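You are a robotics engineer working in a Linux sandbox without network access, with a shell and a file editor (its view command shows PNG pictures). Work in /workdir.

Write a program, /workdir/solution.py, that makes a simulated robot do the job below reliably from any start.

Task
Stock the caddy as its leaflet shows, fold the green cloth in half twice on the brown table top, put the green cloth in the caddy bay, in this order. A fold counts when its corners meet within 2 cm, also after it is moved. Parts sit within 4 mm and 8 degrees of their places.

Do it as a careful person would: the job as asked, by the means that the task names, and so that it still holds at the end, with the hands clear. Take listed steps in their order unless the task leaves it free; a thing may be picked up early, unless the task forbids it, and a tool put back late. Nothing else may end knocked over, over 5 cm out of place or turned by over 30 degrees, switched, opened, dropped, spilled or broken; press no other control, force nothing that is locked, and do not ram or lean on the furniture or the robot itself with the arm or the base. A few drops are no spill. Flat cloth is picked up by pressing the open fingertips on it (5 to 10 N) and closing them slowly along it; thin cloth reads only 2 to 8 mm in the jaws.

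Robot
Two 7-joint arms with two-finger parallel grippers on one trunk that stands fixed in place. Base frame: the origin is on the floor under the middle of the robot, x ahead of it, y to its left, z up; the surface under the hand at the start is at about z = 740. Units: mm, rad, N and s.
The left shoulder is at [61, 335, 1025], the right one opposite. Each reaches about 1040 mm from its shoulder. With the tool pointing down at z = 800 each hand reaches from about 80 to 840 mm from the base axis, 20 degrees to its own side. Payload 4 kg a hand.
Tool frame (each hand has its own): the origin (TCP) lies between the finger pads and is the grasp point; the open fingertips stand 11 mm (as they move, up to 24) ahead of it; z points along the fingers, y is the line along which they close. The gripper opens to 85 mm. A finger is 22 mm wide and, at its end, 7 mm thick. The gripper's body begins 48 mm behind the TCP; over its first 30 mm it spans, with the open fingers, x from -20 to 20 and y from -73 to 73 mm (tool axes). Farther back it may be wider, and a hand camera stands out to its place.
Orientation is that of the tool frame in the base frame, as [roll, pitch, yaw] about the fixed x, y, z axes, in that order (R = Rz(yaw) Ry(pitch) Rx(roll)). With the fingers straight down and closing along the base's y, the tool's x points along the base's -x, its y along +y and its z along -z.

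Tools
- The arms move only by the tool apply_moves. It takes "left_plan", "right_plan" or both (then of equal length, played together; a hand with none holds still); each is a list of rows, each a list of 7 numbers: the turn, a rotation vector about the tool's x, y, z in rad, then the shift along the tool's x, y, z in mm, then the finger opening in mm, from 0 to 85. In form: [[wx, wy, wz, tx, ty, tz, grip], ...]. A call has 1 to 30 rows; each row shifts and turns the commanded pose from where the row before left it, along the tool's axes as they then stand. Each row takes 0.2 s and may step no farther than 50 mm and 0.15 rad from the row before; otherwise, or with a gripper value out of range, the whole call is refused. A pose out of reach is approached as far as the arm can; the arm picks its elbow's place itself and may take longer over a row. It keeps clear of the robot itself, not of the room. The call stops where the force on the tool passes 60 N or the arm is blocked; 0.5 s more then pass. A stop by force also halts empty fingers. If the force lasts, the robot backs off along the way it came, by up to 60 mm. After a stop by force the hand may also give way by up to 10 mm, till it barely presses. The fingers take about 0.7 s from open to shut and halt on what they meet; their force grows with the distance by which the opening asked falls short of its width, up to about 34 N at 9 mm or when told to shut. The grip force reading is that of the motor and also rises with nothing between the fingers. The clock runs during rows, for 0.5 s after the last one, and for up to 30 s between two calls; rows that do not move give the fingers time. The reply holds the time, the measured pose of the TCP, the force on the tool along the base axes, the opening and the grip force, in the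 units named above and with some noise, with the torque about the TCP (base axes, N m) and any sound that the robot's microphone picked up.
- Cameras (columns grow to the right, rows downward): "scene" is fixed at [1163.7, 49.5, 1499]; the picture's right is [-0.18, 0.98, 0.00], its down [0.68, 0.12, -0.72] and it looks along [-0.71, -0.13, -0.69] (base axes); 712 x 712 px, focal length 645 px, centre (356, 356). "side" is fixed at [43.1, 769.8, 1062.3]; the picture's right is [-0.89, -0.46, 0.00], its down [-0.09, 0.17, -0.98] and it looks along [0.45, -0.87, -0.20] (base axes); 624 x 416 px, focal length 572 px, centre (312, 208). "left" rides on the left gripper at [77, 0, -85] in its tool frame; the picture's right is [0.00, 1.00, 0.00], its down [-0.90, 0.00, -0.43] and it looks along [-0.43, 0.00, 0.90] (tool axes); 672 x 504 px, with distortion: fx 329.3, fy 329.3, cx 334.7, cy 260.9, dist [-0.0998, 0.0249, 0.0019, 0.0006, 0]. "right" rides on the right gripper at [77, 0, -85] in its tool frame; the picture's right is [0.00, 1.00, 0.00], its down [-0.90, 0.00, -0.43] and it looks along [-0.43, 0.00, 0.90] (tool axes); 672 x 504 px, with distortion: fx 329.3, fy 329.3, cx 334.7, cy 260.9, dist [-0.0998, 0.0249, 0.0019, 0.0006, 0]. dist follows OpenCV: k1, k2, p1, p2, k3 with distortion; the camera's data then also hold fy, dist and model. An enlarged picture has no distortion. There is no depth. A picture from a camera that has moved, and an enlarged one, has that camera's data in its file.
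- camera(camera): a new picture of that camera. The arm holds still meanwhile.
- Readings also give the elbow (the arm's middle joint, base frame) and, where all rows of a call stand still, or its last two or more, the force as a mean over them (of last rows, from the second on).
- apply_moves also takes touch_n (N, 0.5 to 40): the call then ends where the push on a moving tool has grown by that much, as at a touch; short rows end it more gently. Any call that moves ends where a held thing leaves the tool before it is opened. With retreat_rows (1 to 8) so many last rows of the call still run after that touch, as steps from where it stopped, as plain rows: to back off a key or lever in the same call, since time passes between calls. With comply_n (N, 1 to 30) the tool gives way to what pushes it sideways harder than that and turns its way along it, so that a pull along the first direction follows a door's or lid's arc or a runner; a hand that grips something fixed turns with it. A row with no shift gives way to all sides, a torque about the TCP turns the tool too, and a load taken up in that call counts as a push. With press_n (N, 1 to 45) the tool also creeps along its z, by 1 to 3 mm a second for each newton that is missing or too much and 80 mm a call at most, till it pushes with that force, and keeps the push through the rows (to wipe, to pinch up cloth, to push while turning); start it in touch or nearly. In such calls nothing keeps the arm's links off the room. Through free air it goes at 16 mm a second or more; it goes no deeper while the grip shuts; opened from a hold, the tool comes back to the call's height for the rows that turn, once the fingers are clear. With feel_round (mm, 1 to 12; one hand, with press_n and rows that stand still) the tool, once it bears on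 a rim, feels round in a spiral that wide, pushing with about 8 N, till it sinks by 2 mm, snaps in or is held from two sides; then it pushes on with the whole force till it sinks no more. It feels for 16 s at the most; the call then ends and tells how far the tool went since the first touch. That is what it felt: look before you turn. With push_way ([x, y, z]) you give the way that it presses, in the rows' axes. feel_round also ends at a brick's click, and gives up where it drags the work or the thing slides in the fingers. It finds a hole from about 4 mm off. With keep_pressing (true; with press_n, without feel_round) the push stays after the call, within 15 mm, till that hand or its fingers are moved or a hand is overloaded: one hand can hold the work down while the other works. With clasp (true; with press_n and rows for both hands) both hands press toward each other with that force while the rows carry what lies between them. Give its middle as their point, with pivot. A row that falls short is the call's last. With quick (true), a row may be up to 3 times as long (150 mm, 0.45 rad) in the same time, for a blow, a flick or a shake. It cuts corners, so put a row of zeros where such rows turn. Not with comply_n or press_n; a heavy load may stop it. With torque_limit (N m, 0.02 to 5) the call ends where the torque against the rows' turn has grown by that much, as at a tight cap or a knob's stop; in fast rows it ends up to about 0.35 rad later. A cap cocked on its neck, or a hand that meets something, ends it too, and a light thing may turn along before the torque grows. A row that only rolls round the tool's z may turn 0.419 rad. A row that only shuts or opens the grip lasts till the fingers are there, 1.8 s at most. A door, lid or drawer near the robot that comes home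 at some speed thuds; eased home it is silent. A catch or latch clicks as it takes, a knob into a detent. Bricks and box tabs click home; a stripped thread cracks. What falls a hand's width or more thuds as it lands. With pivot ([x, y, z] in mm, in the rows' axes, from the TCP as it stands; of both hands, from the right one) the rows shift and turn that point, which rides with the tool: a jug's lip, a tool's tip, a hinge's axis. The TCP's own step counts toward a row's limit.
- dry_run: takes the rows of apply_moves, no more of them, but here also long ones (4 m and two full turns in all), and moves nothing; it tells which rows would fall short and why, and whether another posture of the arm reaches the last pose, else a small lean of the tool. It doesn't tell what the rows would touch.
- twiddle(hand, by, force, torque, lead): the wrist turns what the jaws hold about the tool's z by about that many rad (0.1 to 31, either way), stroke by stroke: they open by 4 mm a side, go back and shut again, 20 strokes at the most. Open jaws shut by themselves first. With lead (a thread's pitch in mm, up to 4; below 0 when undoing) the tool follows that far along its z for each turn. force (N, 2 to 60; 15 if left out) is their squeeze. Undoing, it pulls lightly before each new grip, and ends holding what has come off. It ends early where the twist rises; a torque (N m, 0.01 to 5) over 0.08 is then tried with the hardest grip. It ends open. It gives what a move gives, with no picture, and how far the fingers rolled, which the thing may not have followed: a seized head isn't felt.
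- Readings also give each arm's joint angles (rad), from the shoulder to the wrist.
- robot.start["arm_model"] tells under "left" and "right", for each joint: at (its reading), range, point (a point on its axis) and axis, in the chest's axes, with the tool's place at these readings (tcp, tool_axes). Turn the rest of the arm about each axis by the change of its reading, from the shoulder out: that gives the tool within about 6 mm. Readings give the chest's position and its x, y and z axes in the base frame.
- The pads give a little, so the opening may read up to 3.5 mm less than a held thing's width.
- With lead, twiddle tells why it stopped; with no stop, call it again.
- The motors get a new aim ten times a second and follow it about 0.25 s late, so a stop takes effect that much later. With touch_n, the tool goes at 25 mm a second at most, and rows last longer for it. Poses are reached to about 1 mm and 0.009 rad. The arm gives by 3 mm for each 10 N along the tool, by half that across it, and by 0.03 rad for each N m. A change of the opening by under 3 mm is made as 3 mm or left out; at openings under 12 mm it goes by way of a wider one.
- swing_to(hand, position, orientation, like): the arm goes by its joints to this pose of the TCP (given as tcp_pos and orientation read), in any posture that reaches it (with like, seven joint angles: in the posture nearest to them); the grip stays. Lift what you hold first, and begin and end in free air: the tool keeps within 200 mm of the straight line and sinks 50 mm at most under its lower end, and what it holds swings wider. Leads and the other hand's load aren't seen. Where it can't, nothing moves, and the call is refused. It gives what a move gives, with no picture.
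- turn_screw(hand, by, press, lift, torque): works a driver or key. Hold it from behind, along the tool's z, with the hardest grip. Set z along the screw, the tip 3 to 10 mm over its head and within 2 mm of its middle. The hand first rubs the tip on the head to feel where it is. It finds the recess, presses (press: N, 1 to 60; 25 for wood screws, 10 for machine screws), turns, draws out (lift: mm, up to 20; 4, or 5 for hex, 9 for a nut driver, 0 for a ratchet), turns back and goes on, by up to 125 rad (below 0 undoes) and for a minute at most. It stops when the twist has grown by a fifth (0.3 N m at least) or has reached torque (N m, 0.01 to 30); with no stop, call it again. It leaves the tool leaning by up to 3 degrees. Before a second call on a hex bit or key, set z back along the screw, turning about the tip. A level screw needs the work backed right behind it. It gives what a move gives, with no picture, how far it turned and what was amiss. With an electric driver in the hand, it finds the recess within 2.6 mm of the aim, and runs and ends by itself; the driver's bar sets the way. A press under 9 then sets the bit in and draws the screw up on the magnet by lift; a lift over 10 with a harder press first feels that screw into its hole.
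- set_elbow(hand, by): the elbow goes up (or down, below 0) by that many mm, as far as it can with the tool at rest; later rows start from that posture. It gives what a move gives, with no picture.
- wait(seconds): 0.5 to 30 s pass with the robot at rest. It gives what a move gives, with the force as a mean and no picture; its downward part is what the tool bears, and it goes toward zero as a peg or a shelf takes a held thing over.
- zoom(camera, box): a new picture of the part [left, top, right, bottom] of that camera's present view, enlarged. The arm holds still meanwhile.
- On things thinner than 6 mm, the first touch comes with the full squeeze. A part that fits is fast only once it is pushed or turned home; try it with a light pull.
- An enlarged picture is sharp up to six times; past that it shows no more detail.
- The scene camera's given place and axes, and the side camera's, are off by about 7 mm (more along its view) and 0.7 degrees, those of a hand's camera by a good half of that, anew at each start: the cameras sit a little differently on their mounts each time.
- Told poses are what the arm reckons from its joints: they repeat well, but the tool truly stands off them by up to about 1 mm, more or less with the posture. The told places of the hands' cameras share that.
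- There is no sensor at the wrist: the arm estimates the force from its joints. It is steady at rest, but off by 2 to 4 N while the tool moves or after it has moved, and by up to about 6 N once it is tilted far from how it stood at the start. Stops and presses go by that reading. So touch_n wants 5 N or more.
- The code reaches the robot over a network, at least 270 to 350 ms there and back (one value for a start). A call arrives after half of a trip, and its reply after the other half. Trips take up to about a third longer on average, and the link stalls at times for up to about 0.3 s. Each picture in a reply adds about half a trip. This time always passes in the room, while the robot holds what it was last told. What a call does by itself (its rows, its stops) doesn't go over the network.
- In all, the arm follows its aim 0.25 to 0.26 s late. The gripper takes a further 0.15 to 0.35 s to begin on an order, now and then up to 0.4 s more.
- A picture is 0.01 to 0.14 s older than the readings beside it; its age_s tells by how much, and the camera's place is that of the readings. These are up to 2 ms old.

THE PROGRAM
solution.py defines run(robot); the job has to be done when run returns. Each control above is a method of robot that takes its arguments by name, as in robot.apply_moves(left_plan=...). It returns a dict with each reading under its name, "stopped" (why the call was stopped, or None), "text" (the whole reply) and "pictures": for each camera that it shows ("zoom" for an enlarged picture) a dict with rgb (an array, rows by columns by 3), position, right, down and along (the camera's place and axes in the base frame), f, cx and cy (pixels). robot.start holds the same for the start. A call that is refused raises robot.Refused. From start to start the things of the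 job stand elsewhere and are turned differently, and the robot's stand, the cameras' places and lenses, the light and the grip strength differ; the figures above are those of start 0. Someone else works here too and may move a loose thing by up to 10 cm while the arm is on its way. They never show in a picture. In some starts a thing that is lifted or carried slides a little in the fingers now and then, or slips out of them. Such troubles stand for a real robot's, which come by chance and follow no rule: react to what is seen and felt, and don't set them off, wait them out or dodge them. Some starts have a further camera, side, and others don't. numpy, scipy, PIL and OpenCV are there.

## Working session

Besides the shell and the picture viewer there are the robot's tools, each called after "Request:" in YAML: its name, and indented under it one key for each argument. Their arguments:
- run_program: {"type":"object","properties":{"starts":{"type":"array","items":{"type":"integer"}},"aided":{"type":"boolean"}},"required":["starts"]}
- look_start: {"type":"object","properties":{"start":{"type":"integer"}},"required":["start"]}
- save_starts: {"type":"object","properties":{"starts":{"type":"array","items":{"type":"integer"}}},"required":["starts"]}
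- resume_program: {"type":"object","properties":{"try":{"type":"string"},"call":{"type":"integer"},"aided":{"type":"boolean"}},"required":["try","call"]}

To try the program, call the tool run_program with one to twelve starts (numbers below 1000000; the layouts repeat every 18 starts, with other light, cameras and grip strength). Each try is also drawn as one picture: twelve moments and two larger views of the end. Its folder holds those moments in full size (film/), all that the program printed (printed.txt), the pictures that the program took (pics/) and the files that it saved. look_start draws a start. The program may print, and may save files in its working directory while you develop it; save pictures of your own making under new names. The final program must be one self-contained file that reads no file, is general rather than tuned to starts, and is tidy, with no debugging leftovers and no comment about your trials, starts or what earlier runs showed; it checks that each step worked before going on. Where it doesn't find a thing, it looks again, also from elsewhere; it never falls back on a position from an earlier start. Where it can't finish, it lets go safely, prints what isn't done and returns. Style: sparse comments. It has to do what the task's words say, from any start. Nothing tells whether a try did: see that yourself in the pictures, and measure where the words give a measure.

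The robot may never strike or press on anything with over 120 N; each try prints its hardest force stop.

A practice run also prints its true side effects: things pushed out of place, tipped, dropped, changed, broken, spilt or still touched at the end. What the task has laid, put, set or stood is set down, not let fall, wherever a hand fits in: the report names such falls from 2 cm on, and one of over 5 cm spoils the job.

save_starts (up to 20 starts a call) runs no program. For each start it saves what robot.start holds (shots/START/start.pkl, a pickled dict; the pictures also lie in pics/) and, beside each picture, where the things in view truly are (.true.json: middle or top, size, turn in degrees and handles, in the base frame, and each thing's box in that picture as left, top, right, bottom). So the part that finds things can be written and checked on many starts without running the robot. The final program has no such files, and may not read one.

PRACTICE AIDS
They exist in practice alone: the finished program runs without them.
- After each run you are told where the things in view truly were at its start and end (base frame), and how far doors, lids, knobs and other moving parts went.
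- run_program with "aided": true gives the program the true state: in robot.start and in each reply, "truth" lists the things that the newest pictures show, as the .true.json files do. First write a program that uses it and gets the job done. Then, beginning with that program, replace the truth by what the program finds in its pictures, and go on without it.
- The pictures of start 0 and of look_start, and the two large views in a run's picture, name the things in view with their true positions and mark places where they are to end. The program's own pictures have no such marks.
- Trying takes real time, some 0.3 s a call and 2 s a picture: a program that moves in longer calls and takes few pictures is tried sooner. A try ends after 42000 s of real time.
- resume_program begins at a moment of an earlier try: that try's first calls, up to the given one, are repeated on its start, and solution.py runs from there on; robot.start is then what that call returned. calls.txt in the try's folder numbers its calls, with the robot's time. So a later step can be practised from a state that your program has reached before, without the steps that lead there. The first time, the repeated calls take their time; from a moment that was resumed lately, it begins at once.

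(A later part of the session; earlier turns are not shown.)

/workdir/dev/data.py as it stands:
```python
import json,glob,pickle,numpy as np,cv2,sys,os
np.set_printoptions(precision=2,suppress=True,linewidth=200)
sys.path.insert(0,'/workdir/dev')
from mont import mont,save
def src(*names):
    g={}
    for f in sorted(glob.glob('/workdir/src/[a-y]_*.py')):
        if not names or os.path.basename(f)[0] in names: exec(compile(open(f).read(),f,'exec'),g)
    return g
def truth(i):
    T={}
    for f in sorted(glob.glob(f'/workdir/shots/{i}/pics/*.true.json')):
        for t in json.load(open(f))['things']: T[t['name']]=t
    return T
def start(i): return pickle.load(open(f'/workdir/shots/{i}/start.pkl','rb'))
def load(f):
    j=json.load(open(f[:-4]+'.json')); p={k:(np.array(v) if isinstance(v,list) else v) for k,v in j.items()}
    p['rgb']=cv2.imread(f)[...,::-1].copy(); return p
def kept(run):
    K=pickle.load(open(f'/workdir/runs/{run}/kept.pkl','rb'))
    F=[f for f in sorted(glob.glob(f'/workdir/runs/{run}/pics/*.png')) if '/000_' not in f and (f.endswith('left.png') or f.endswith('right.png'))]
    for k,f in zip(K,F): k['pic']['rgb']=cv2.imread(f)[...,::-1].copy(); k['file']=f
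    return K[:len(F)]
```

```bash
cd /workdir; cat src/g_fold.py; diff -r dev/src_042 src
```

```text
# ---------------------------------------------------------------- folding

def edgewise(turn, pitch, skew, roll=0):
    """Axes of a hand that points along `turn` and down by `pitch`, with one finger over the other."""
    return (rotation(turn * Z) @ rotation(pitch * Y) @ rotation(-roll * X) @ rotation(skew * Z)
            @ rotation(-np.pi / 2 * Y) @ attitude(-np.pi / 2))


class Folding:
    """Folds the cloth with its free edges toward the table's front edge, where a finger gets under all layers.

    `away` and `left` are the table's axes; `origin` lies on the front edge, in line with the caddy's left side."""
    SLANT, INSET = 0.17, 40
    OVER, IN, SQUARE = 6, 5, 0

    def __init__(self, rig, stocking):
        self.rig, self.stocking = rig, stocking
        self.origin, self.away, self.left, self.turn = None, X, Y, 0.0
        self.place, self.two_layers = None, None

    def point(self, away, left, z):
        return at(self.origin + away * self.away + left * self.left, z)

    def own(self, points):
        return (points - self.origin) @ rotation(self.turn * Z)

    def note_edge(self, point, normal):
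        self.away, self.left, self.turn = normal, np.cross(Z, normal), angle_of(normal)
        corners = [self.stocking.caddy.point(*np.multiply(Caddy.HALF, s), 0) for s in product((-1, 1), repeat=2)]
        self.origin = at(point, 0) + self.left * max((corner - point) @ self.left for corner in corners)

    def find(self, height):
        """Brings the left camera over the cloth and gives its picture."""
        arm = self.rig.left
        places = [at((600, y), TABLE) for y in (150, 400, -100)]
        if self.place is None:
            self.place = spot_cloth(self.rig.fixed_views())
        if arm.grip < 85:
            arm.go(dict(grip=85))
        for _ in range(6):
            place = places[0] if self.place is None else self.place
            view = arm.look_at(place, self.turn + np.pi, height)
            self.place = spot_cloth([view])
            if self.place is None:
                places.append(places.pop(0))
            elif dist(self.place, place) < 45:
                return view
        raise Failed('the cloth was not found')

    def survey(self):
        """Pictures of the flat cloth from three sides set the left camera's mount. Gives a Sheet and the corners."""
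        arm, view = self.rig.left, self.find(470)
        sheet = Sheet(view, self.place)
        views = [arm.look_at(sheet.centre, sheet.turn() + k * np.pi / 2, 470) for k in (1, 3)]
        corners = calibrate_on_cloth([sheet] + [Sheet(v, self.place) for v in views], arm.mount)
        if corners is not None and AIDED(self.rig): note('cloth', (corners - true_corners(self.rig))[:, :2].ravel(), arm.mount * [1, 1, 1, 57, 57, 57])  #dev
        edge = front_edge([view, *views], self.place)
        if corners is None or edge is None:
            raise Mishap("the flat cloth and the table's edge could not be measured")
        self.note_edge(*edge)
        return Sheet(view, self.place), corners

    def measure(self, layers):
        """The folded cloth's outline and corners, once it is seen to have the size that so many layers make."""
        for height in (320, 360, 420):
            sheet = Sheet(self.find(height), self.place, TABLE + 4)
            corners = sheet.corners(self.turn)
            note('seen', layers, sheet.area, self.own(corners)[:, :2].ravel())  #dev
            if np.isfinite(corners).all() and 0.85 < sheet.area * layers / CLOTH.prod() < 1.25:
                return sheet, corners
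        raise Failed(f'the cloth does not lie in {layers} even layers')

    def retried(self, step, tries=4):
        """Runs a step that takes hold of the cloth; after a mishap it lets go and begins it again."""
        for left_over in reversed(range(tries)):
            try:
                return step(left_over)
            except Mishap as mishap:
                note('MISHAP', mishap); self.rig.fixed_views()  #dev
                if not left_over:
                    raise
                self.rig.withdraw()

    def pinch(self, arms, opening, force, still=None):
        """Presses the open fingertips on the cloth and closes them along it; the finger toward `still` stays put."""
        self.rig.play({arm: [[0] * 6 + [opening]] * 3 for arm in arms}, press_n=force)
        widths = [*np.linspace(opening, 12, int((opening - 12) / 6) + 2), 0]
        plans = {}
        for arm in arms:
            side = 0 if still is None else np.sign(arm.axes[:, 1] @ still)
            plans[arm] = [[0, 0, 0, 0, side * (a - b) / 2, tip_reach(a) - tip_reach(b) - 0.01, b]
                          for a, b in zip(widths, widths[1:])] + [[0] * 7] * 3
        self.rig.play(plans, press_n=force)
        for a in arms: note('pinch', a.name, a.position, 'F', a.read('contact_force'), 'w', a.width, a.read('finger_force'))  #dev
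        self.rig.play({arm: [[0, 0, 0, 0, 0, -force, 0]] for arm in arms})

    def check_held(self, arms):
        if min(arm.width for arm in arms) < 1.2:
            raise Mishap('the cloth is not in the jaws')

    def slide(self, start, turn, end, end_turn, layers):
        """Presses the left hand's open fingertips on the cloth and slides it over the table."""
        arm = self.rig.left
        arm.fly(at(start, 830), turn + np.pi, grip=85)
        arm.go(dict(tip=at(start, 760)), dict(tip=at(start, TABLE + layers + 0.5)), step=20)
        self.rig.play({arm: [[0] * 6 + [85]] * 3}, press_n=5)
        note('  slide', end - start, 'z', arm.position[2], arm.read('contact_force'))  #dev
        arm.go(dict(to=at(end, arm.position[2]), yaw=end_turn + np.pi), step=6, turn=0.03, rest=2, press_n=5)
        note('  slid', arm.position - end, arm.read('contact_force'))  #dev
        self.rig.play({arm: [[0, 0, 0, 0, 0, -8, 85]]})
        arm.go(dict(by=60 * Z), step=20)

    def bring_near(self):
        """Draws the flat cloth toward the robot if it lies far out, which also pulls out rucks. Gives the survey."""
        sheet, corners = self.survey()
        spot = (2 * corners[0] + corners[3]) / 3 + 35 * self.away
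        room = self.own(spot)[0] - 60
        if room < 25 or self.rig.right.reaches(at(corners[:2].mean(0) + 40 * self.left, 800), -np.pi / 2):
            return sheet, corners
        self.slide(spot, self.turn, spot - room * self.away, self.turn, 1)
        gaps(self.rig, 'drawn')  #dev
        self.place = self.place - room * self.away
        return self.survey()

    def take_middle(self, _):
        """Both hands pinch the middle line. Gives their poses for laying it down, and where the strip will lie."""
        rig, left, right = self.rig, self.rig.left, self.rig.right
        sheet, corners = self.bring_near()
        across, sides = unit(corners[2:].mean(0) - corners[:2].mean(0)), {left: 1, right: -1}
        middle = corners.mean(0)
        grips = {arm: sheet.edge(middle, s * across) - 32 * s * across for arm, s in sides.items()}
        crease, half = self.point(137, 250 - 137 * self.SLANT, 0), dist(*grips.values()) / 2
        turn = self.turn - self.SLANT
        inward, along = heading(turn), heading(turn + np.pi / 2)
        out = next((out for out in np.arange(0, 0.6, 0.1)
                    if right.reaches(at(grips[right], 800), -np.pi / 2, -out * across)
                    and right.reaches(at(crease - half * along, 800), -np.pi / 2, 0.25 * inward - out * along)), 0.6)
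        outs = {left: 0, right: out}
        note('plan', out, crease)  #dev
        for arm in sides:
            lean = -outs[arm] * across
            arm.fly(arm.pulled_in(at(grips[arm], 860) + 100 * lean, lean), angle_of(-across), lean, grip=40)
        if not all(sheet.unmoved(arm.look(), grips[arm], 170) for arm in sides):
            raise Mishap('the cloth is not where it was')
        rig.go({arm: [dict(tip=at(grips[arm], z + 11 * outs[arm])) for z in (770, 745)] for arm in sides})
        self.pinch(sides, 40, 7)
        self.check_held(sides)
        rig.go({arm: [dict(by=28 * Z)] for arm in sides}, step=25)
        self.check_held(sides)
        path = ((215, 900), (215, 890), (170, 868), (135, 852), (66, 793), (0, 744))
        return {arm: [dict(tip=at(crease - short * inward + s * (half - 11 * outs[arm]) * along, z),
                           yaw=turn - np.pi / 2, lean=0.25 * inward - outs[arm] * along) for short, z in path]
                for arm, s in sides.items()}, crease - 76 * inward

    def first_fold(self):
        """Lifts the middle line till the halves hang together, and lays them down, drawing away from the robot."""
        rig = self.rig
        rig.right.park()
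        paths, self.place = self.retried(self.take_middle)
        rig.go(paths, step=20)
        rig.go({arm: [dict(grip=25)] for arm in paths})
        inward = heading(self.turn - self.SLANT)
        rig.go({arm: [dict(by=35 * Z + 12 * inward), dict(by=60 * Z - 25 * inward)] for arm in paths}, step=35)
        gaps(rig, 'fold1')  #dev
        rig.right.park()
        self.measure(2)

    def bring_out(self, layers, inset, slant, least, most):
        """Slides the folded cloth till its near edge stands out over the table's by `least` to `most`.

        This is measured `inset` from its left end (below 0: from its right). Gives the outline, corners and point."""
        for _ in range(6):
            sheet, corners = self.measure(layers)
            askew = wrap(sheet.turn() - self.turn + slant, np.pi / 2)
            turn = self.turn - slant + askew
            inward, along = heading(turn), heading(turn + np.pi / 2)
            point = sheet.edge(corners[3 if inset > 0 else 0] + 40 * inward - inset * along, -inward)
            overhang = -self.own(point)[0]
            note('  overhang', round(overhang, 1), round(askew, 2))  #dev
            if least < overhang < most and abs(askew) < 0.13:
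                return sheet, corners, point
            lever = max(46, overhang + 20) * inward - np.sign(inset) * 41 * along
            shift = (overhang - (least + most) / 2) * self.away
            self.slide(point + lever, turn, point + shift + rotation(-askew * Z) @ lever, turn - askew, layers)
            gaps(self.rig, 'pushed')  #dev
            self.place = self.place + shift
        raise Failed("the cloth could not be slid over the table's edge")

    def clamp(self, sheet, point, turn, skew):
        """The right hand scoops up the edge that stands out here and shuts on it. Gives the fingertips' place."""
        arm, side = self.rig.right, self.own(point)[1]
        axes = edgewise(turn, 0.45, skew)
        tip = self.point(-1.5 - 11 * abs(axes[:, 0] @ self.away), side, 745.5)

        def lower_finger(back, z, pitch, grip):
            up = rotation(turn * Z) @ rotation(pitch * Y) @ Z
            return dict(tip=at(tip - back * self.away, z) + grip / 2 * up, axes=edgewise(turn, pitch, skew), grip=grip)

        arm.fly(arm.pulled_in(at(tip - 30 * self.away, CRUISE + 30)), turn - np.pi / 2, grip=85)
        if not sheet.unmoved(arm.look(), point, 110):
            raise Mishap('the cloth is not where it was')
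        arm.go(lower_finger(50, 765, 0.85, 85), lower_finger(43, 704, 0.58, 85))
        arm.go(lower_finger(8, 704, 0.45, 85), step=12)
        arm.look()  #dev
        # The finger keeps off the table's lip until it has risen past it.
        arm.go(lower_finger(7, 714, 0.45, 85), lower_finger(3, 720, 0.45, 85),
               *[lower_finger(2, 743 - 0.45 * max(grip - 30, 0), 0.45, grip) for grip in range(78, 11, -6)],
               dict(tip=tip, grip=0), rest=5)
        note('  jaws', arm.width, arm.read('finger_force'), arm.read('contact_force'), arm.position + 24 * arm.axes[:, 2] - tip, AIDED(self.rig) and self.own(true_corners(self.rig))[:, :2].ravel(), self.own(tip))  #dev
        gaps(self.rig, 'clamped'); arm.look()  #dev
        self.check_held([arm])
        return tip

    def take_end(self, _):
        """The right hand clamps the strip's two right corners, the left pinches that end. Gives their way across."""
        left, right, inset = self.rig.left, self.rig.right, 41
        sheet, corners, point = self.bring_out(2, -24, self.SLANT, 12, 38)
        across, middle = unit(corners[3] - corners[0]), (corners[0] + corners[3]) / 2
        inward = np.cross(across, Z)
        turn, skew = angle_of(inward), -0.42 if corners[3][1] < 230 else -0.55
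        ends = [sheet.edge(middle + depth * inward, s * across) for depth in (60, 80, 100, 120) for s in (1, -1)]
        note('  middle', (np.mean(ends, 0) - middle) @ across)  #dev
        middle = np.mean(ends, 0) + (self.OVER / 2 - 9.4) * across
        crease = sheet.edge(corners[0] + 60 * across + 20 * inward, inward)
        held = sheet.edge(crease - 20 * inward + 100 * across, -across) + inset * across
        start = held - (inset + 21) / 2 * across
        left.fly(at(start + 40 * inward + 240 * across, 930), turn + np.pi, grip=inset + 21)
        tip = self.clamp(sheet, point, turn, skew)
        self.two_layers = min(right.width, 2.8)
        left.go(dict(to=at(start, 830)), dict(tip=at(start, 749), lean=-0.04 * across))
        self.pinch([left], inset + 21, 10, across)
        left.look()  #dev
        self.check_held([left, right])
        self.place = corners[3] + 76 * inward - 91 * across
        paths = {left: [], right: []}
        arc = ((0.05, 27, -0.05, 0.25), (0.225, 82, 0, 0.9), (0.425, 118, 0, 1.5), (0.575, 118, 0.24, 2),
               (0.8, 75, 0.48, 2.6), (0.96, 27, 0.6, 3), (1, 14, 0.6, np.pi))
        for share, z, lean, roll in arc:
            # The top layers settle a little toward the robot, and the pinched end a little short.
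            shifts = [share * ((2 * (middle - p) @ across + extra) * across + self.IN * inward)
                      for p, extra in ((held, 15), (tip, -5))]
            paths[left].append(dict(tip=at(held + shifts[0], 743 + z), lean=lean * across))
            paths[right].append(dict(tip=at(tip + shifts[1], 745 + 1.12 * z),
                                     axes=edgewise(turn, 0.45 + 0.2 * np.sin(roll), skew, roll)))
        return paths, turn

    def second_fold(self):
        """Turns the strip's right end over onto its left end."""
        rig, left, right = self.rig, self.rig.left, self.rig.right
        paths, turn = self.retried(self.take_end)
        across = heading(turn + np.pi / 2)
        rig.go(paths, step=20)
        gaps(rig, 'down')  #dev
        left.go(dict(grip=20))
        left.go(dict(by=35 * across + 15 * Z), dict(by=10 * across + 100 * Z), step=15)
        right.go(dict(grip=16, by=2 * Z), rest=2)
        right.go(dict(by=-38 * right.axes[:, 2]), step=10)
        gaps(rig, 'fold2'); right.look()  #dev
        up = self.point(-10, 70 - self.origin[1], 880)
        right.go(dict(by=60 * Z),
                 *[dict(tip=up, axes=edgewise(turn, 1.35 - 0.17 * k, 0, 0.7 * k)) for k in (3, 2, 1, 0)])
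        right.park()
        self.measure(4)
        nadir(left, self.measure(4)[1][2] - 10 * Y - 5 * X, np.pi, 'NADIR table')  #dev

    def take_pile(self, left_over):
        """The right hand clamps all four layers near the corners. Gives the fingertips' place and the hand's skew."""
        arm, more = self.rig.right, 3 * (3 - left_over)
        sheet, _, point = self.bring_out(4, self.INSET, 0, 21 + more, 31 + more)
        self.rig.left.park()
        skew = np.arcsin(max(point[1] - 170, self.stocking.caddy.bay[0] - self.INSET - 570, 0) / 334)
        tip = self.clamp(sheet, point, self.turn, skew)
        if left_over and not 1.3 < arm.width - self.two_layers < 5:
            raise Mishap('the four layers are not flat in the jaws')
        return tip, skew

    def stow(self):
        """Lets the pile hang from its free edges, turns it along the bay, and draws it in over the right wall."""
        arm, length, high = self.rig.right, 127, 252 - 0.75 * self.INSET
        rig = self.rig  #dev
        tip, skew = self.retried(self.take_pile)
        side = self.own(tip)[1]
        flap(rig, 'clamp')  #dev

        def hold(tip, tilt, turn):
            return dict(tip=tip, axes=edgewise(turn, np.pi / 2 - tilt, skew))

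        def over_bay(left, z, tilt, share):
            caddy = self.stocking.caddy
            along = wrap(caddy.pose[2], np.pi)
            return hold(caddy.bay + rotation(along * Z) @ [share * (81 - self.INSET), left, z], tilt, along - np.pi / 2 - self.SQUARE)

        arm.go(*[hold(self.point(0.9 * length * (1 - np.cos(a)), side, 746 + (length + 5) * np.sin(a)),
                      min(1.65 - a, 1.1), self.turn) for a in np.linspace(0.2, 1.5, 6)], step=20)
        start, entry = self.point(0.85 * length, side, Caddy.FLOOR + high), over_bay(170, high, 0.1, 0.3)
        arm.go(hold(start + 0.1 * (entry['tip'] - start), 0.1, self.turn), step=20, rest=3)
        gaps(rig, 'hung'); flap(rig, 'hung')  #dev
        arm.go(entry, step=25, turn=0.1, rest=3)
        arm.go(over_bay(-122, high, 0.1, 0.3), step=25, rest=3)
        self.check_held([arm])
        self.stocking.follow([arm.look()])
        gaps(rig, 'over'); flap(rig, 'over'); peek(rig, self.stocking.caddy.bay + 100 * Z, 190)  #dev
        path = ((-122, high, 0.1, 0.3), (-122, 160, 0.1, 0.3), (-90, 125, 0.25, 0.5), (-50, 95, 0.45, 0.7),
                (0, 63, 0.55, 0.9), (45, 32, 0.55, 1), (length - 88, 14, 0.55, 1))
        arm.go(*[over_bay(*p) for p in path], step=15)
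        gaps(rig, 'laid'); flap(rig, 'laid'); note('  force', arm.read('contact_force')); peek(rig, self.stocking.caddy.bay + 100 * Z, 190)  #dev
        arm.go(dict(grip=22), rest=2)
        arm.go(dict(by=-35 * arm.axes[:, 2]), dict(by=10 * Y + 70 * Z), step=12)
        gaps(rig, 'bay')  #dev
        arm.go(dict(grip=85))
        self.check_stowed()

    def check_stowed(self):
        caddy = self.stocking.caddy
        sheet = Sheet(self.rig.right.look_at(caddy.bay, np.pi, 320), caddy.bay, Caddy.FLOOR + 8)
        own = caddy.own(sheet.points) - caddy.own(caddy.bay)
        inside = (abs(own[:, :2]) < np.add([(Caddy.BAY[1] - Caddy.BAY[0]) / 2, Caddy.BAY[2]], 5)).all(1).mean()
        nadir(self.rig.right, sheet.corners(0)[1] - 10 * X, np.pi, 'NADIR bay')  #dev
        note('inbay', sheet.area, round(inside, 3), own.min(0), own.max(0))  #dev
        if inside < 0.95 or not 0.7 < 4 * sheet.area / CLOTH.prod() < 1.25:
            raise Failed('the cloth does not lie neatly in the bay')
diff -r dev/src_042/g_fold.py src/g_fold.py
15a16
>     OVER, IN, SQUARE = 6, 5, 0
221a223,225
>         ends = [sheet.edge(middle + depth * inward, s * across) for depth in (60, 80, 100, 120) for s in (1, -1)]
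>         note('  middle', (np.mean(ends, 0) - middle) @ across)  #dev
>         middle = np.mean(ends, 0) + (self.OVER / 2 - 9.4) * across
238c242
<             shifts = [share * ((2 * (middle - p) @ across + extra) * across + 5 * inward)
---
>             shifts = [share * ((2 * (middle - p) @ across + extra) * across + self.IN * inward)
261a266
>         nadir(left, self.measure(4)[1][2] - 10 * Y - 5 * X, np.pi, 'NADIR table')  #dev
288c293
<             return hold(caddy.bay + rotation(along * Z) @ [share * (81 - self.INSET), left, z], tilt, along - np.pi / 2)
---
>             return hold(caddy.bay + rotation(along * Z) @ [share * (81 - self.INSET), left, z], tilt, along - np.pi / 2 - self.SQUARE)
314a320
>         nadir(self.rig.right, sheet.corners(0)[1] - 10 * X, np.pi, 'NADIR bay')  #dev
```

```bash
cd /workdir; cp dev/final_042.py solution.py; ls runs | tail -30; ls runs/043* | head -30; cat src/a_head.py src/e_arm.py src/h_main.py
```

```text
041_start358
041_start359
041_start360
041_start361
041_start362
041_start363
042_start364
042_start365
042_start366
042_start367
042_start368
042_start369
042_start370
042_start371
042_start372
042_start373
042_start374
042_start375
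043_start378
043_start379
043_start380
043_start381
043_start382
043_start383
043_start390
043_start391
043_start392
043_start393
043_start394
043_start395
runs/043_start378:
calls.txt
film
film.png
kept.pkl
log.txt
pics
printed.txt
solution.py

runs/043_start379:
calls.txt
film
film.png
kept.pkl
log.txt
pics
printed.txt
solution.py

runs/043_start380:
calls.txt
film
film.png
kept.pkl
log.txt
pics
printed.txt
solution.py

"""Stocks the caddy, folds the green cloth twice and lays it in the caddy's bay."""
from contextlib import suppress
from functools import partial
from itertools import product

import cv2
import numpy as np
from scipy.ndimage import maximum_filter1d
from scipy.optimize import least_squares
from scipy.spatial.transform import Rotation

X, Y, Z = np.eye(3)
TABLE = 740.0
HANDS = ('left', 'right')


class Failed(Exception):
    """The job cannot go on."""


class Mishap(Failed):
    """A step went wrong, and may be tried again."""


def at(p, z):
    return np.array([p[0], p[1], z], float)


def unit(v):
    return v / np.linalg.norm(v)


def dist(p, q):
    return float(np.hypot(p[0] - q[0], p[1] - q[1]))


def heading(angle):
    return np.array([np.cos(angle), np.sin(angle), 0.0])


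def angle_of(v):
    return float(np.arctan2(v[1], v[0]))


def wrap(angle, period=2 * np.pi):
    return (angle + period / 2) % period - period / 2


def rotation(vector):
    return cv2.Rodrigues(np.array(vector, float))[0]


def ring(n):
    a = np.arange(n) * 2 * np.pi / n
    return np.c_[np.cos(a), np.sin(a), 0 * a]


def tip_reach(grip):
    """How far the fingertips stand ahead of the TCP at this opening."""
    return float(np.interp(grip, [0, 15, 30, 40, 50, 55, 71, 85], [24, 23.9, 23.3, 22.1, 20.6, 19.8, 15.8, 11]))


# ---------------------------------------------------------------- the arms

DOWN = np.diag([-1.0, 1.0, -1.0])
LEVEL = np.zeros(3)
CRUISE = 895.0


def attitude(yaw, lean=LEVEL):
    """Tool axes: fingers down, turned by yaw, then tipped so that the hand's body leans along `lean` (rad)."""
    return rotation(np.cross(Z, lean)) @ rotation(yaw * Z) @ DOWN


def yaw_and_lean(axes):
    flat = at(-axes[:, 2], 0)
    lean = flat / max(np.linalg.norm(flat), 1e-9) * np.arctan2(np.linalg.norm(flat), -axes[2, 2])
    return angle_of((rotation(-np.cross(Z, lean)) @ axes @ DOWN)[:, 0]), lean


class Arm:
    """One arm. A pose is [x, y, z, yaw, lean (3), grip]; waypoints are dicts that change some of it."""
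    WRIST, NEAREST, REACH = 310.0, 270.0, 716.0

    def __init__(self, rig, name):
        self.rig, self.name = rig, name
        self.model = rig.robot.start['arm_model'][name]
        self.chest = np.array(rig.reading['chest position'], float)
        self.shoulder = self.joints(self.model['at'])[2][1] + self.chest
        self.home = np.array([380, np.sign(self.shoulder[1]) * 480, 1020])
        self.mount, self.grip = np.zeros(6), 85.0

    def read(self, key):
        return np.array(self.rig.reading[f'{self.name}_{key}'], float)

    @property
    def position(self):
        return self.read('tcp_pos')

    @property
    def axes(self):
        return Rotation.from_euler('xyz', self.read('orientation')).as_matrix()

    @property
    def width(self):
        return float(self.read('grip_width'))

    def to_wrist(self, position, lean=LEVEL):
        return position - self.WRIST * attitude(0, lean)[:, 2] - self.shoulder

    def roll(self, position, yaw, lean=LEVEL):
        """The yaw counted from the arm's own plane. The last joint cannot pass 0."""
        return (yaw - angle_of(self.to_wrist(position, lean))) % (2 * np.pi)

    def reaches(self, position, yaw, lean=LEVEL):
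        return (self.NEAREST < np.linalg.norm(self.to_wrist(position, lean)) < self.REACH
                and 0.5 < self.roll(position, yaw, lean) < 2 * np.pi - 0.5)

    def pulled_in(self, position, lean=LEVEL):
        """The nearest place at this height that is well within reach."""
        wrist = self.to_wrist(position, lean)
        room = np.sqrt((self.REACH - 10) ** 2 - wrist[2] ** 2)
        return position - unit(at(wrist, 0)) * max(0, np.hypot(*wrist[:2]) - room)

    def pose(self):
        yaw, lean = yaw_and_lean(self.axes)
        return self.changed(np.r_[self.position, yaw, lean, self.grip], dict(yaw=yaw))

    def changed(self, pose, waypoint):
        """A `yaw` is reached the way round that the last joint allows, `axes` the shortest way."""
        yaw, lean, grip = waypoint.get('yaw', pose[3]), waypoint.get('lean', pose[4:7]), waypoint.get('grip', pose[7])
        if 'axes' in waypoint:
            yaw, lean = yaw_and_lean(waypoint['axes'])
        position = np.array(waypoint.get('to', pose[:3]), float) + waypoint.get('by', 0)
        if 'tip' in waypoint:
            position = waypoint['tip'] - attitude(yaw, lean)[:, 2] * tip_reach(grip)
        position[2] = waypoint.get('z', position[2])
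        if 'yaw' in waypoint:
            return np.r_[position, angle_of(self.to_wrist(position, lean)) + self.roll(position, yaw, lean), lean, grip]
        return np.r_[position, pose[3] + wrap(yaw - pose[3]), lean, grip]

    def go(self, *waypoints, **options):
        return self.rig.go({self: waypoints}, **options)

    def joints(self, angles):
        """Tool place and axes, and the joints' points and axes, from the chest."""
        turn, shift, points, axes = np.eye(3), np.zeros(3), [], []
        for point, axis, change in zip(self.model['point'], self.model['axis'], np.subtract(angles, self.model['at'])):
            point, axis = np.array(point), unit(np.array(axis))
            points.append(turn @ point + shift)
            axes.append(turn @ axis)
            step = rotation(axis * change)
            shift, turn = turn @ (point - step @ point) + shift, turn @ step
        return (turn @ self.model['tcp'] + shift, turn @ np.array(self.model['tool_axes']).T,
                np.array(points), np.array(axes))

    def swing(self, position):
        """Goes there with the elbow straight up, the posture that `roll` and `reaches` reckon with."""
        goal = attitude(np.pi + np.sign(self.read('joint angles')[6]) * np.pi / 2)
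        angles = np.array([np.sign(self.model['axis'][0][2]) * angle_of(self.to_wrist(position)), 0.7, 0, 1.4, 0, 1, 0])
        for _ in range(80):
            tcp, tool, points, axes = self.joints(angles)
            miss = np.r_[(position - self.chest - tcp) / 300, Rotation.from_matrix(goal @ tool.T).as_rotvec()]
            jacobian = np.r_[np.cross(axes, tcp - points).T / 300, axes.T] * [1, 1, 0, 1, 1, 1, 1]
            step = jacobian.T @ np.linalg.solve(jacobian @ jacobian.T + 1e-3 * np.eye(6), miss)
            angles += step / max(1, abs(step).max() / 0.4)
        self.rig.call('swing_to', hand=self.name, position=position.tolist(), like=wrap(angles).tolist(),
                      orientation=Rotation.from_matrix(goal).as_euler('xyz').tolist())

    def look(self):
        picture = self.rig.robot.camera(camera=self.name)['pictures'][self.name]
        keep(self, picture)  #dev
        return View(picture, self.mount, self.width)

    def vantage(self, target, yaw, height):
        """Where the TCP goes for the camera to see the target from that high, clear of the fingers."""
        return self.pulled_in(at(target, TABLE + height - 85) + heading(yaw) * (77 - 0.2 * height))

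    def fly(self, position, yaw, lean=LEVEL, **more):
        """Goes there over everything that stands on the table."""
        here, height = self.pose(), max(position[2], CRUISE)
        self.go(dict(to=self.pulled_in(at(here, max(here[2], CRUISE)), here[4:7])),
                dict(to=self.pulled_in(at(position, height), lean), yaw=yaw, lean=lean, **more), dict(to=position))

    def look_at(self, target, yaw, height):
        position = self.vantage(target, yaw, height)
        roll = self.roll(position, yaw)
        self.fly(position, yaw + np.clip(roll, 0.55, 2 * np.pi - 0.55) - roll)
        return self.look()

    def park(self):
        self.fly(self.home, np.pi, grip=85)

    def withdraw(self):
        """Lowers what the hand still holds until it is borne, lets go, backs off and parks."""
        if self.width > self.grip + 1.2 and self.position[2] > 800:
            self.go(dict(z=TABLE + 30), touch_n=8, step=10)
        if self.position[2] < CRUISE:
            lean = self.pose()[4:7]
            self.rig.play({self: [[0] * 6 + [min(self.width + 25, 85)]] * 4})
            with suppress(Mishap):
                self.go(dict(by=-40 * self.axes[:, 2], lean=0.8 * lean), dict(by=60 * Z, lean=0.6 * lean), step=20)
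        if np.linalg.norm(self.position - self.home) > 20:
            self.park()


class Rig:
    def __init__(self, robot):
        self.robot, self.reading = robot, robot.start
        self.left, self.right = Arm(self, 'left'), Arm(self, 'right')

    def start_views(self):
        mounts = {arm.name: arm.mount for arm in (self.left, self.right)}
        return [View(picture, mounts.get(name), 85 if name in mounts else None)
                for name, picture in self.robot.start['pictures'].items()]

    def fixed_views(self):
        """New pictures of the cameras that stand in the room."""
        return [View(self.robot.camera(camera=name)['pictures'][name])
                for name in self.robot.start['pictures'] if name not in HANDS]

    def withdraw(self):
        self.left.withdraw()
        self.right.withdraw()

    def call(self, control, **arguments):
        try:
            self.reading = getattr(self.robot, control)(**arguments)
        except self.robot.Refused as refusal:
            raise Failed(f'{control} was refused: {refusal}') from None
        if self.reading['stopped']: note('STOP', self.reading['stopped'])  #dev
        return self.reading['stopped']

    def play(self, plans, **options):
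        for arm, rows in plans.items():
            arm.grip = rows[-1][6]
        return self.call('apply_moves', **{f'{arm.name}_plan': np.array(rows, float).tolist()
                                           for arm, rows in plans.items()}, **options)

    def go(self, paths, step=45, turn=0.14, rest=0, **options):
        """Moves the arms together through their waypoints. With touch_n, tells whether a touch ended it."""
        poses = {arm: [arm.pose()] for arm in paths}
        for waypoints in zip(*paths.values()):
            legs = {arm: (poses[arm][-1], arm.changed(poses[arm][-1], w)) for arm, w in zip(paths, waypoints)}
            count = int(max(max(np.linalg.norm((b - a)[:3]) / step, np.linalg.norm((b - a)[3:7]) / turn)
                            for a, b in legs.values())) + 1
            for arm, (a, b) in legs.items():
                poses[arm] += [np.r_[p[:7], b[7]] for p in np.linspace(a, b, count + 1)[1:]]
        rows = {}
        for arm, path in poses.items():
            path += path[-1:] * rest
            frames = [attitude(p[3], p[4:7]) for p in path]
            rows[arm] = [[*Rotation.from_matrix(f.T @ g).as_rotvec(), *f.T @ (q - p)[:3], q[7]]
                         for p, q, f, g in zip(path, path[1:], frames, frames[1:])]
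        for first in range(0, len(path) - 1, 30):
            stopped = self.play({arm: rows[arm][first:first + 30] for arm in rows}, **options)
            if stopped and 'touch_n' in options:
                return True
            if stopped:
                raise Mishap(f'a move was stopped: {stopped}')
            for arm, path in poses.items():
                goal = path[min(first + 30, len(path) - 1)]
                turned = Rotation.from_matrix(arm.axes.T @ attitude(goal[3], goal[4:7])).magnitude()
                if np.linalg.norm(arm.position - goal[:3]) > 15 or turned > 0.1:
                    note('SHORT', goal, self.reading['text'])  #dev
                    raise Mishap(f'the {arm.name} hand fell short of a pose')
        return False




def run(robot):
    rig = Rig(robot)
    stocking = Stocking(rig)
    folding = Folding(rig, stocking)
    steps = {'find the caddy': stocking.survey,
             **{f'seat the {part.name}': partial(stocking.stock, part) for part in stocking.parts},
             'fold the cloth once': folding.first_fold, 'fold it again': folding.second_fold,
             'lay it in the bay': folding.stow}
    for number, step in enumerate(steps.values()):
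        note('STEP', list(steps)[number], 't', rig.reading['time_s'], 'wall', round(time.time() - T0))  #dev
        try:
            step()
        except Exception as failure:
            import traceback; note('ERR', repr(failure), traceback.format_exc()); rig.fixed_views()  #dev
            print(f'Stopped, because {failure}. Not done: {", ".join(list(steps)[number:])}.')
            break
    try:
        rig.withdraw()
    except Failed as failure:
        print(f'The hands could not be parked, because {failure}.')
```

```bash
cd /workdir; for f in runs/0{25,26,27,28,29,30,31,33,34,35,36,37,38,39,43}_*/log.txt; do [ -f $f ] || continue; echo -n "$(dirname $f | sed 's/runs.//') : "; grep -E 'jaws|MISHAP' $f | awk '{ if ($0 ~ /MISHAP/) printf "M "; else {for(i=1;i<=NF;i++) if($i=="jaws") printf "%s/%s ", $(i+1), $(i+2)} }'; echo; done
```

```text
025_start216 : 2.8/26.9 4.5/26.6 
025_start217 : 2.3/27.8 4.4/28.1 
025_start218 : 2.3/30.2 4.4/30.2 
025_start219 : 2.3/35.2 M 
025_start220 : M 2.3/36.9 4.6/36.5 
025_start221 : 2.8/20.9 4.3/20.7 
025_start222 : 2.9/20.6 4.4/21.0 
025_start223 : 2.9/26.1 4.4/25.4 
025_start224 : 2.4/39.5 4.0/39.5 
025_start225 : 2.4/29.5 4.3/29.8 
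025_start226 : 2.7/25.7 4.4/26.2 
025_start227 : 2.3/34.6 4.3/34.9 
026_start224 : 
027_start225 : 
028_start224 : 
029_start225 : 
030_start234 : 2.4/29.7 4.3/29.9 
030_start235 : 2.3/27.5 4.3/27.5 
030_start236 : M 2.7/23.1 4.4/23.3 
030_start237 : 2.3/43.1 4.0/42.8 
030_start238 : 2.3/38.2 5.2/38.3 
030_start239 : 2.8/26.1 4.5/26.1 
030_start246 : 2.2/43.8 4.1/44.4 
030_start247 : 2.8/21.5 4.4/21.2 
030_start248 : 2.4/35.7 4.1/36.0 
030_start249 : 2.3/34.1 4.4/33.8 
030_start250 : M 2.4/38.7 4.1/39.0 
030_start251 : M 2.8/21.5 4.5/22.3 
031_start252 : 2.8/28.5 6.8/21.6 
031_start253 : M 2.4/32.6 5.1/32.9 
031_start254 : 2.9/20.7 4.4/20.6 
031_start255 : 2.6/24.1 5.0/23.7 
031_start258 : 2.3/35.2 3.9/34.5 
031_start259 : 2.4/32.5 4.4/31.8 
031_start260 : M 2.9/21.8 4.3/21.7 
031_start261 : 2.6/22.4 6.9/8.6 
031_start262 : M M 2.4/32.3 4.4/33.1 
031_start263 : 2.4/40.9 4.5/40.5 
031_start271 : 2.6/40.1 4.8/11.9 
031_start289 : 2.4/36.7 6.0/16.7 
034_start320 : 
035_start320 : 
036_start320 : 
037_start320 : 
038_start330 : M M 2.8/28.2 4.4/28.3 
038_start331 : 3.0/31.5 4.4/31.9 
038_start332 : M 2.9/22.9 4.4/22.9 
038_start333 : 2.9/24.9 4.3/25.0 
038_start334 : 2.4/32.6 4.5/32.8 
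038_start335 : 2.3/39.9 4.4/39.6 
038_start336 : M M 2.8/22.7 4.4/22.7 
038_start337 : M M M M M M M M M 
038_start338 : 2.4/33.5 4.3/32.6 
038_start339 : M 2.4/32.1 4.3/31.9 
038_start340 : 2.4/42.8 4.0/42.6 
038_start341 : 2.8/24.3 4.5/23.7 
039_start337 : M M M M M 
043_start378 : 2.4/33.7 4.3/33.8 
043_start379 : 2.6/28.6 4.5/29.4 
043_start380 : 2.3/36.2 4.0/36.2 
043_start381 : 2.4/33.9 4.3/33.3 
043_start382 : M 2.5/29.3 4.3/29.8 
043_start383 : 2.7/21.6 4.5/22.3 
043_start390 : 2.3/35.9 4.3/35.7 
043_start391 : M 2.7/27.7 4.4/27.7 
043_start392 : 2.8/20.9 4.5/21.0 
043_start393 : 2.6/36.6 3.8/36.7 M 3.8/37.4 M 12.8/36.8 M 
043_start394 : M M 2.8/21.5 4.5/22.2 
043_start395 : 2.4/42.2 4.1/41.9 
```

```bash
cd /workdir; sed -n '/lay it in the bay/,$p' runs/043_start393/log.txt | cut -c1-260 | head -60; cat dev/t47.py dev/t62.py dev/x17.py; grep -n NADIR runs/043_*/log.txt | cut -c1-200
```

```text
STEP lay it in the bay t 244.7 wall 1366
seen 4 27570 [-11.6 240.  154.3 229.  188.5 398.2  35.5 420.8]
  overhang -29.5 -0.2
  slide [-46.8   7.9   0. ] z 754.7 [-1.5  1.2  4.6]
  slid [ 0.4  0.5 10.7] [-1.4  0.8  2.4]
pushed [[310, 271, 731], [309, 268, 741], [312, 262, 733], [310, 255, 735]] [10  8 16 10  9 14] 779.0 0.26 t 258.6 wall 1459
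seen 4 27850 [-41.4 238.  122.7 252.5 129.7 425.6 -22.2 422.2]
  overhang 23.5 -0.01
  unmoved 2836 0.99700284 0.0
  jaws 3.8 36.7 [1.2 0.  0.2] [1.6 0.1 1.8] [-24.8 425.3 -19.8 421.3 -20.9 415.3 -20.9 409.3] [ -3.2 382.2 745.5]
clamped [[307, 271, 754], [312, 267, 761], [311, 261, 750], [311, 255, 756]] [ 9  8 17 13 11 13] 779.0 0.26 t 280.4 wall 1555
MISHAP the four layers are not flat in the jaws
seen 4 27963 [-42.2 237.6 121.9 252.  128.8 425.4 -22.8 422.2]
  overhang 24.0 -0.01
  unmoved 2853 0.99571824 0.0
  jaws 3.8 37.4 [-2.1 -2.6  0.2] [1.3 0.1 1.5] [-24.8 426.3 -19.8 421.3 -20.9 415.3 -20.9 409.3] [ -3.2 382.2 745.5]
clamped [[307, 272, 753], [312, 267, 763], [311, 261, 749], [311, 255, 756]] [12  9 18 15 12 14] 779.0 0.26 t 314.3 wall 1739
MISHAP the four layers are not flat in the jaws
seen 4 28052 [-42.6 237.9 121.7 252.5 128.3 426.4 -23.3 422.6]
  overhang 24.4 -0.01
  slide [-7.3  0.2  0. ] z 755.0 [0.3 2.3 3.1]
  slid [ 1.1  0.3 10.6] [0.1 0.8 4.5]
pushed [[308, 273, 721], [304, 269, 731], [308, 262, 725], [305, 256, 726]] [11  7 18 10 12 14] 779.0 0.26 t 338.7 wall 1909
seen 4 27500 [-48.  238.5 114.8 253.4 121.1 427.3 -23.8 421. ]
  overhang 25.4 -0.01
  slide [-6.3  0.2  0. ] z 754.6 [-1.2  1.6  3.2]
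  slid [ 1.2 -0.9 10.4] [1.8 2.1 6. ]
pushed [[309, 272, 714], [299, 267, 724], [308, 261, 716], [304, 255, 718]] [15  7 18 13 11 14] 779.0 0.25 t 351.0 wall 1978
seen 4 26848 [-53.1 238.9 108.9 253.9 113.4 427.5 -25.7 418.1]
  overhang 28.2 -0.01
  unmoved 2827 0.9851709 0.003252299
  jaws 12.8 36.8 [-1.7 -0.6 -1.9] [ 0.3 -0.5 -1.1] [-36.8 423.4 -36.9 417.4 -21.9 407.3 -35.9 405.4] [ -3.1 378.1 745.5]
clamped [[295, 269, 748], [295, 263, 764], [310, 253, 737], [296, 251, 756]] [17 24 20 32 25 14] 779.0 0.26 t 372.5 wall 2061
MISHAP the four layers are not flat in the jaws
seen 4 26613 [-53.5 240.9 108.6 253.6 115.5 427.3 -20.2 418.8]
  overhang 24.9 -0.01
  slide [-9.9  0.2  0. ] z 754.4 [-2.2  2.3  4.8]
  slid [ 1.7 -0.4 10.3] [0.9 0.4 4.6]
pushed [[315, 274, 702], [305, 266, 705], [321, 260, 703], [310, 255, 703]] [13 12 20 17 15 12] 780.0 0.23 t 396.6 wall 2225
seen 4 22587 [-32.8 245.4  97.  253.2 103.2 428.1 -13.9 419.1]
seen 4 22526 [-32.1 243.8  96.7 253.7 103.2 427.5 -14.2 418.7]
seen 4 22647 [-34.7 244.3  96.9 254.7 103.  427.5 -14.4 419.2]
ERR Failed('the cloth does not lie in 4 even layers') Traceback (most recent call last):
  File "solution.py", line 1565, in run
    step()
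    ~~~~^^
  File "solution.py", line 1511, in stow
    tip, skew = self.retried(self.take_pile)
                ~~~~~~~~~~~~^^^^^^^^^^^^^^^^
  File "solution.py", line 1307, in retried
    return step(left_over)
  File "solution.py", line 1499, in take_pile
    sheet, _, point = self.bring_out(4, self.INSET, 0, 21 + more, 31 + more)
                      ~~~~~~~~~~~~~~^^^^^^^^^^^^^^^^^^^^^^^^^^^^^^^^^^^^^^^^
  File "solution.py", line 1403, in bring_out
    sheet, corners = self.measure(layers)
                     ~~~~~~~~~~~~^^^^^^^^
  File "solution.py", line 1301, in measure
    raise Failed(f'the cloth does not lie in {layers} even layers')
<run_path>.Failed: the cloth does not lie in 4 even layers
import sys; sys.path.insert(0,'dev')
from data import *
g=src(); g['note']=lambda *a:None; globals().update(g)
ims=[];lab=[]
for r in sorted(glob.glob(f'runs/{sys.argv[1]}_*')):
    v=View(load(sorted(glob.glob(r+'/pics/*right.png'))[-1]),None,85)
    cells=grid((300,-600),(900,0),3,752); gr=largest((v.sample(cells,v.tone('green'))*v.shows(cells))>0.5); M=cells[gr>0].mean(0)
    a,b=np.meshgrid(np.arange(120,-120,-0.55),np.arange(120,-120,-0.55),indexing='ij')
    im=v.sample(at(M,752)-a[...,None]*Y+b[...,None]*X).astype(np.uint8).copy()
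    cv2.line(im,(5,425),(41,425),(255,255,0),2)
    ims.append(im); lab.append(r[-3:])
save('dev/a.png',mont(ims,4,1,lab))
import sys,re,ast; sys.path.insert(0,'dev')
from data import *
np.set_printoptions(precision=0,suppress=True,linewidth=220)
def rep(C,A):
    D=(C-C[2:].mean(0))@A
    return np.r_[D[:2].mean(0)[:2],max(np.linalg.norm(a-b) for a in C for b in C)]
for pat in sys.argv[1:]:
  for r in sorted(glob.glob(f'runs/{pat}_*')):
    L=open(r+'/log.txt').read(); var=re.search(r'VAR.*',L); var=var[0][4:60] if var else ''
    m1=re.search(r'fold1 (\[\[.*?\]\])',L)
    if 'fold2 ' not in L: print(r[5:],var,'no fold2'); continue
    C1=np.array(ast.literal_eval(m1[1]),float)
    ac=(C1[2:].mean(0)-C1[:2].mean(0)); ac[2]=0; ac/=np.linalg.norm(ac); A=np.array([np.cross(ac,[0,0,1]),ac,[0,0,1]]).T
    Ab=np.array([[0,-1,0],[1,0,0],[0,0,1]]).T; out=[]
    for tag,c in re.findall(r'^(down|fold2|pushed|clamped|laid|bay) (\[\[.*?\]\])',L[L.index('\ndown '):],re.M):
        out.append(f"{tag[:4]}{rep(np.array(ast.literal_eval(c),float),A if tag in('down','fold2') else np.eye(3) if tag in('pushed','clamped') else Ab)}")
    print(r[-3:],var,' '.join(out).replace('.',''))
_run = run
def run(robot):
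    k = layout(Rig(robot)); Folding.OVER, Folding.IN = ((6, 5), (9, 7))[k % 2]; Folding.SQUARE = (0, 0.15, 0.3)[k % 3]
    note('VAR', k, Folding.OVER, Folding.IN, Folding.SQUARE)
    _run(robot)
runs/043_start378/log.txt:70:NADIR table 32 [510.0, 177.5, 744.0]
runs/043_start378/log.txt:92:NADIR bay 40 [708.7, -375.5, 754.0]
runs/043_start379/log.txt:75:NADIR table 35 [606.4, 300.5, 744.0]
runs/043_start379/log.txt:102:NADIR bay 44 [743.9, -271.4, 754.0]
runs/043_start380/log.txt:81:NADIR table 36 [514.6, 201.6, 744.0]
runs/043_start380/log.txt:104:NADIR bay 44 [580.4, -408.5, 754.0]
runs/043_start381/log.txt:74:NADIR table 33 [560.1, 241.2, 744.0]
runs/043_start381/log.txt:96:NADIR bay 41 [650.2, -340.5, 754.0]
runs/043_start382/log.txt:91:NADIR table 42 [517.1, 124.1, 744.0]
runs/043_start382/log.txt:119:NADIR bay 51 [622.0, -444.0, 754.0]
runs/043_start383/log.txt:70:NADIR table 32 [557.7, 289.1, 744.0]
runs/043_start383/log.txt:92:NADIR bay 40 [686.1, -310.6, 754.0]
runs/043_start390/log.txt:70:NADIR table 32 [511.4, 180.2, 744.0]
runs/043_start390/log.txt:93:NADIR bay 40 [709.6, -406.2, 754.0]
runs/043_start391/log.txt:81:NADIR table 38 [558.0, 131.0, 744.0]
runs/043_start391/log.txt:103:NADIR bay 46 [692.0, -454.6, 754.0]
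runs/043_start392/log.txt:70:NADIR table 32 [608.8, 233.2, 744.0]
runs/043_start392/log.txt:97:NADIR bay 41 [743.4, -349.6, 754.0]
runs/043_start393/log.txt:70:NADIR table 32 [515.5, 235.1, 744.0]
runs/043_start394/log.txt:96:NADIR table 45 [559.6, 202.1, 744.0]
runs/043_start394/log.txt:118:NADIR bay 53 [674.3, -385.7, 754.0]
runs/043_start395/log.txt:70:NADIR table 32 [507.6, 125.7, 744.0]
runs/043_start395/log.txt:93:NADIR bay 40 [635.8, -453.9, 754.0]
```

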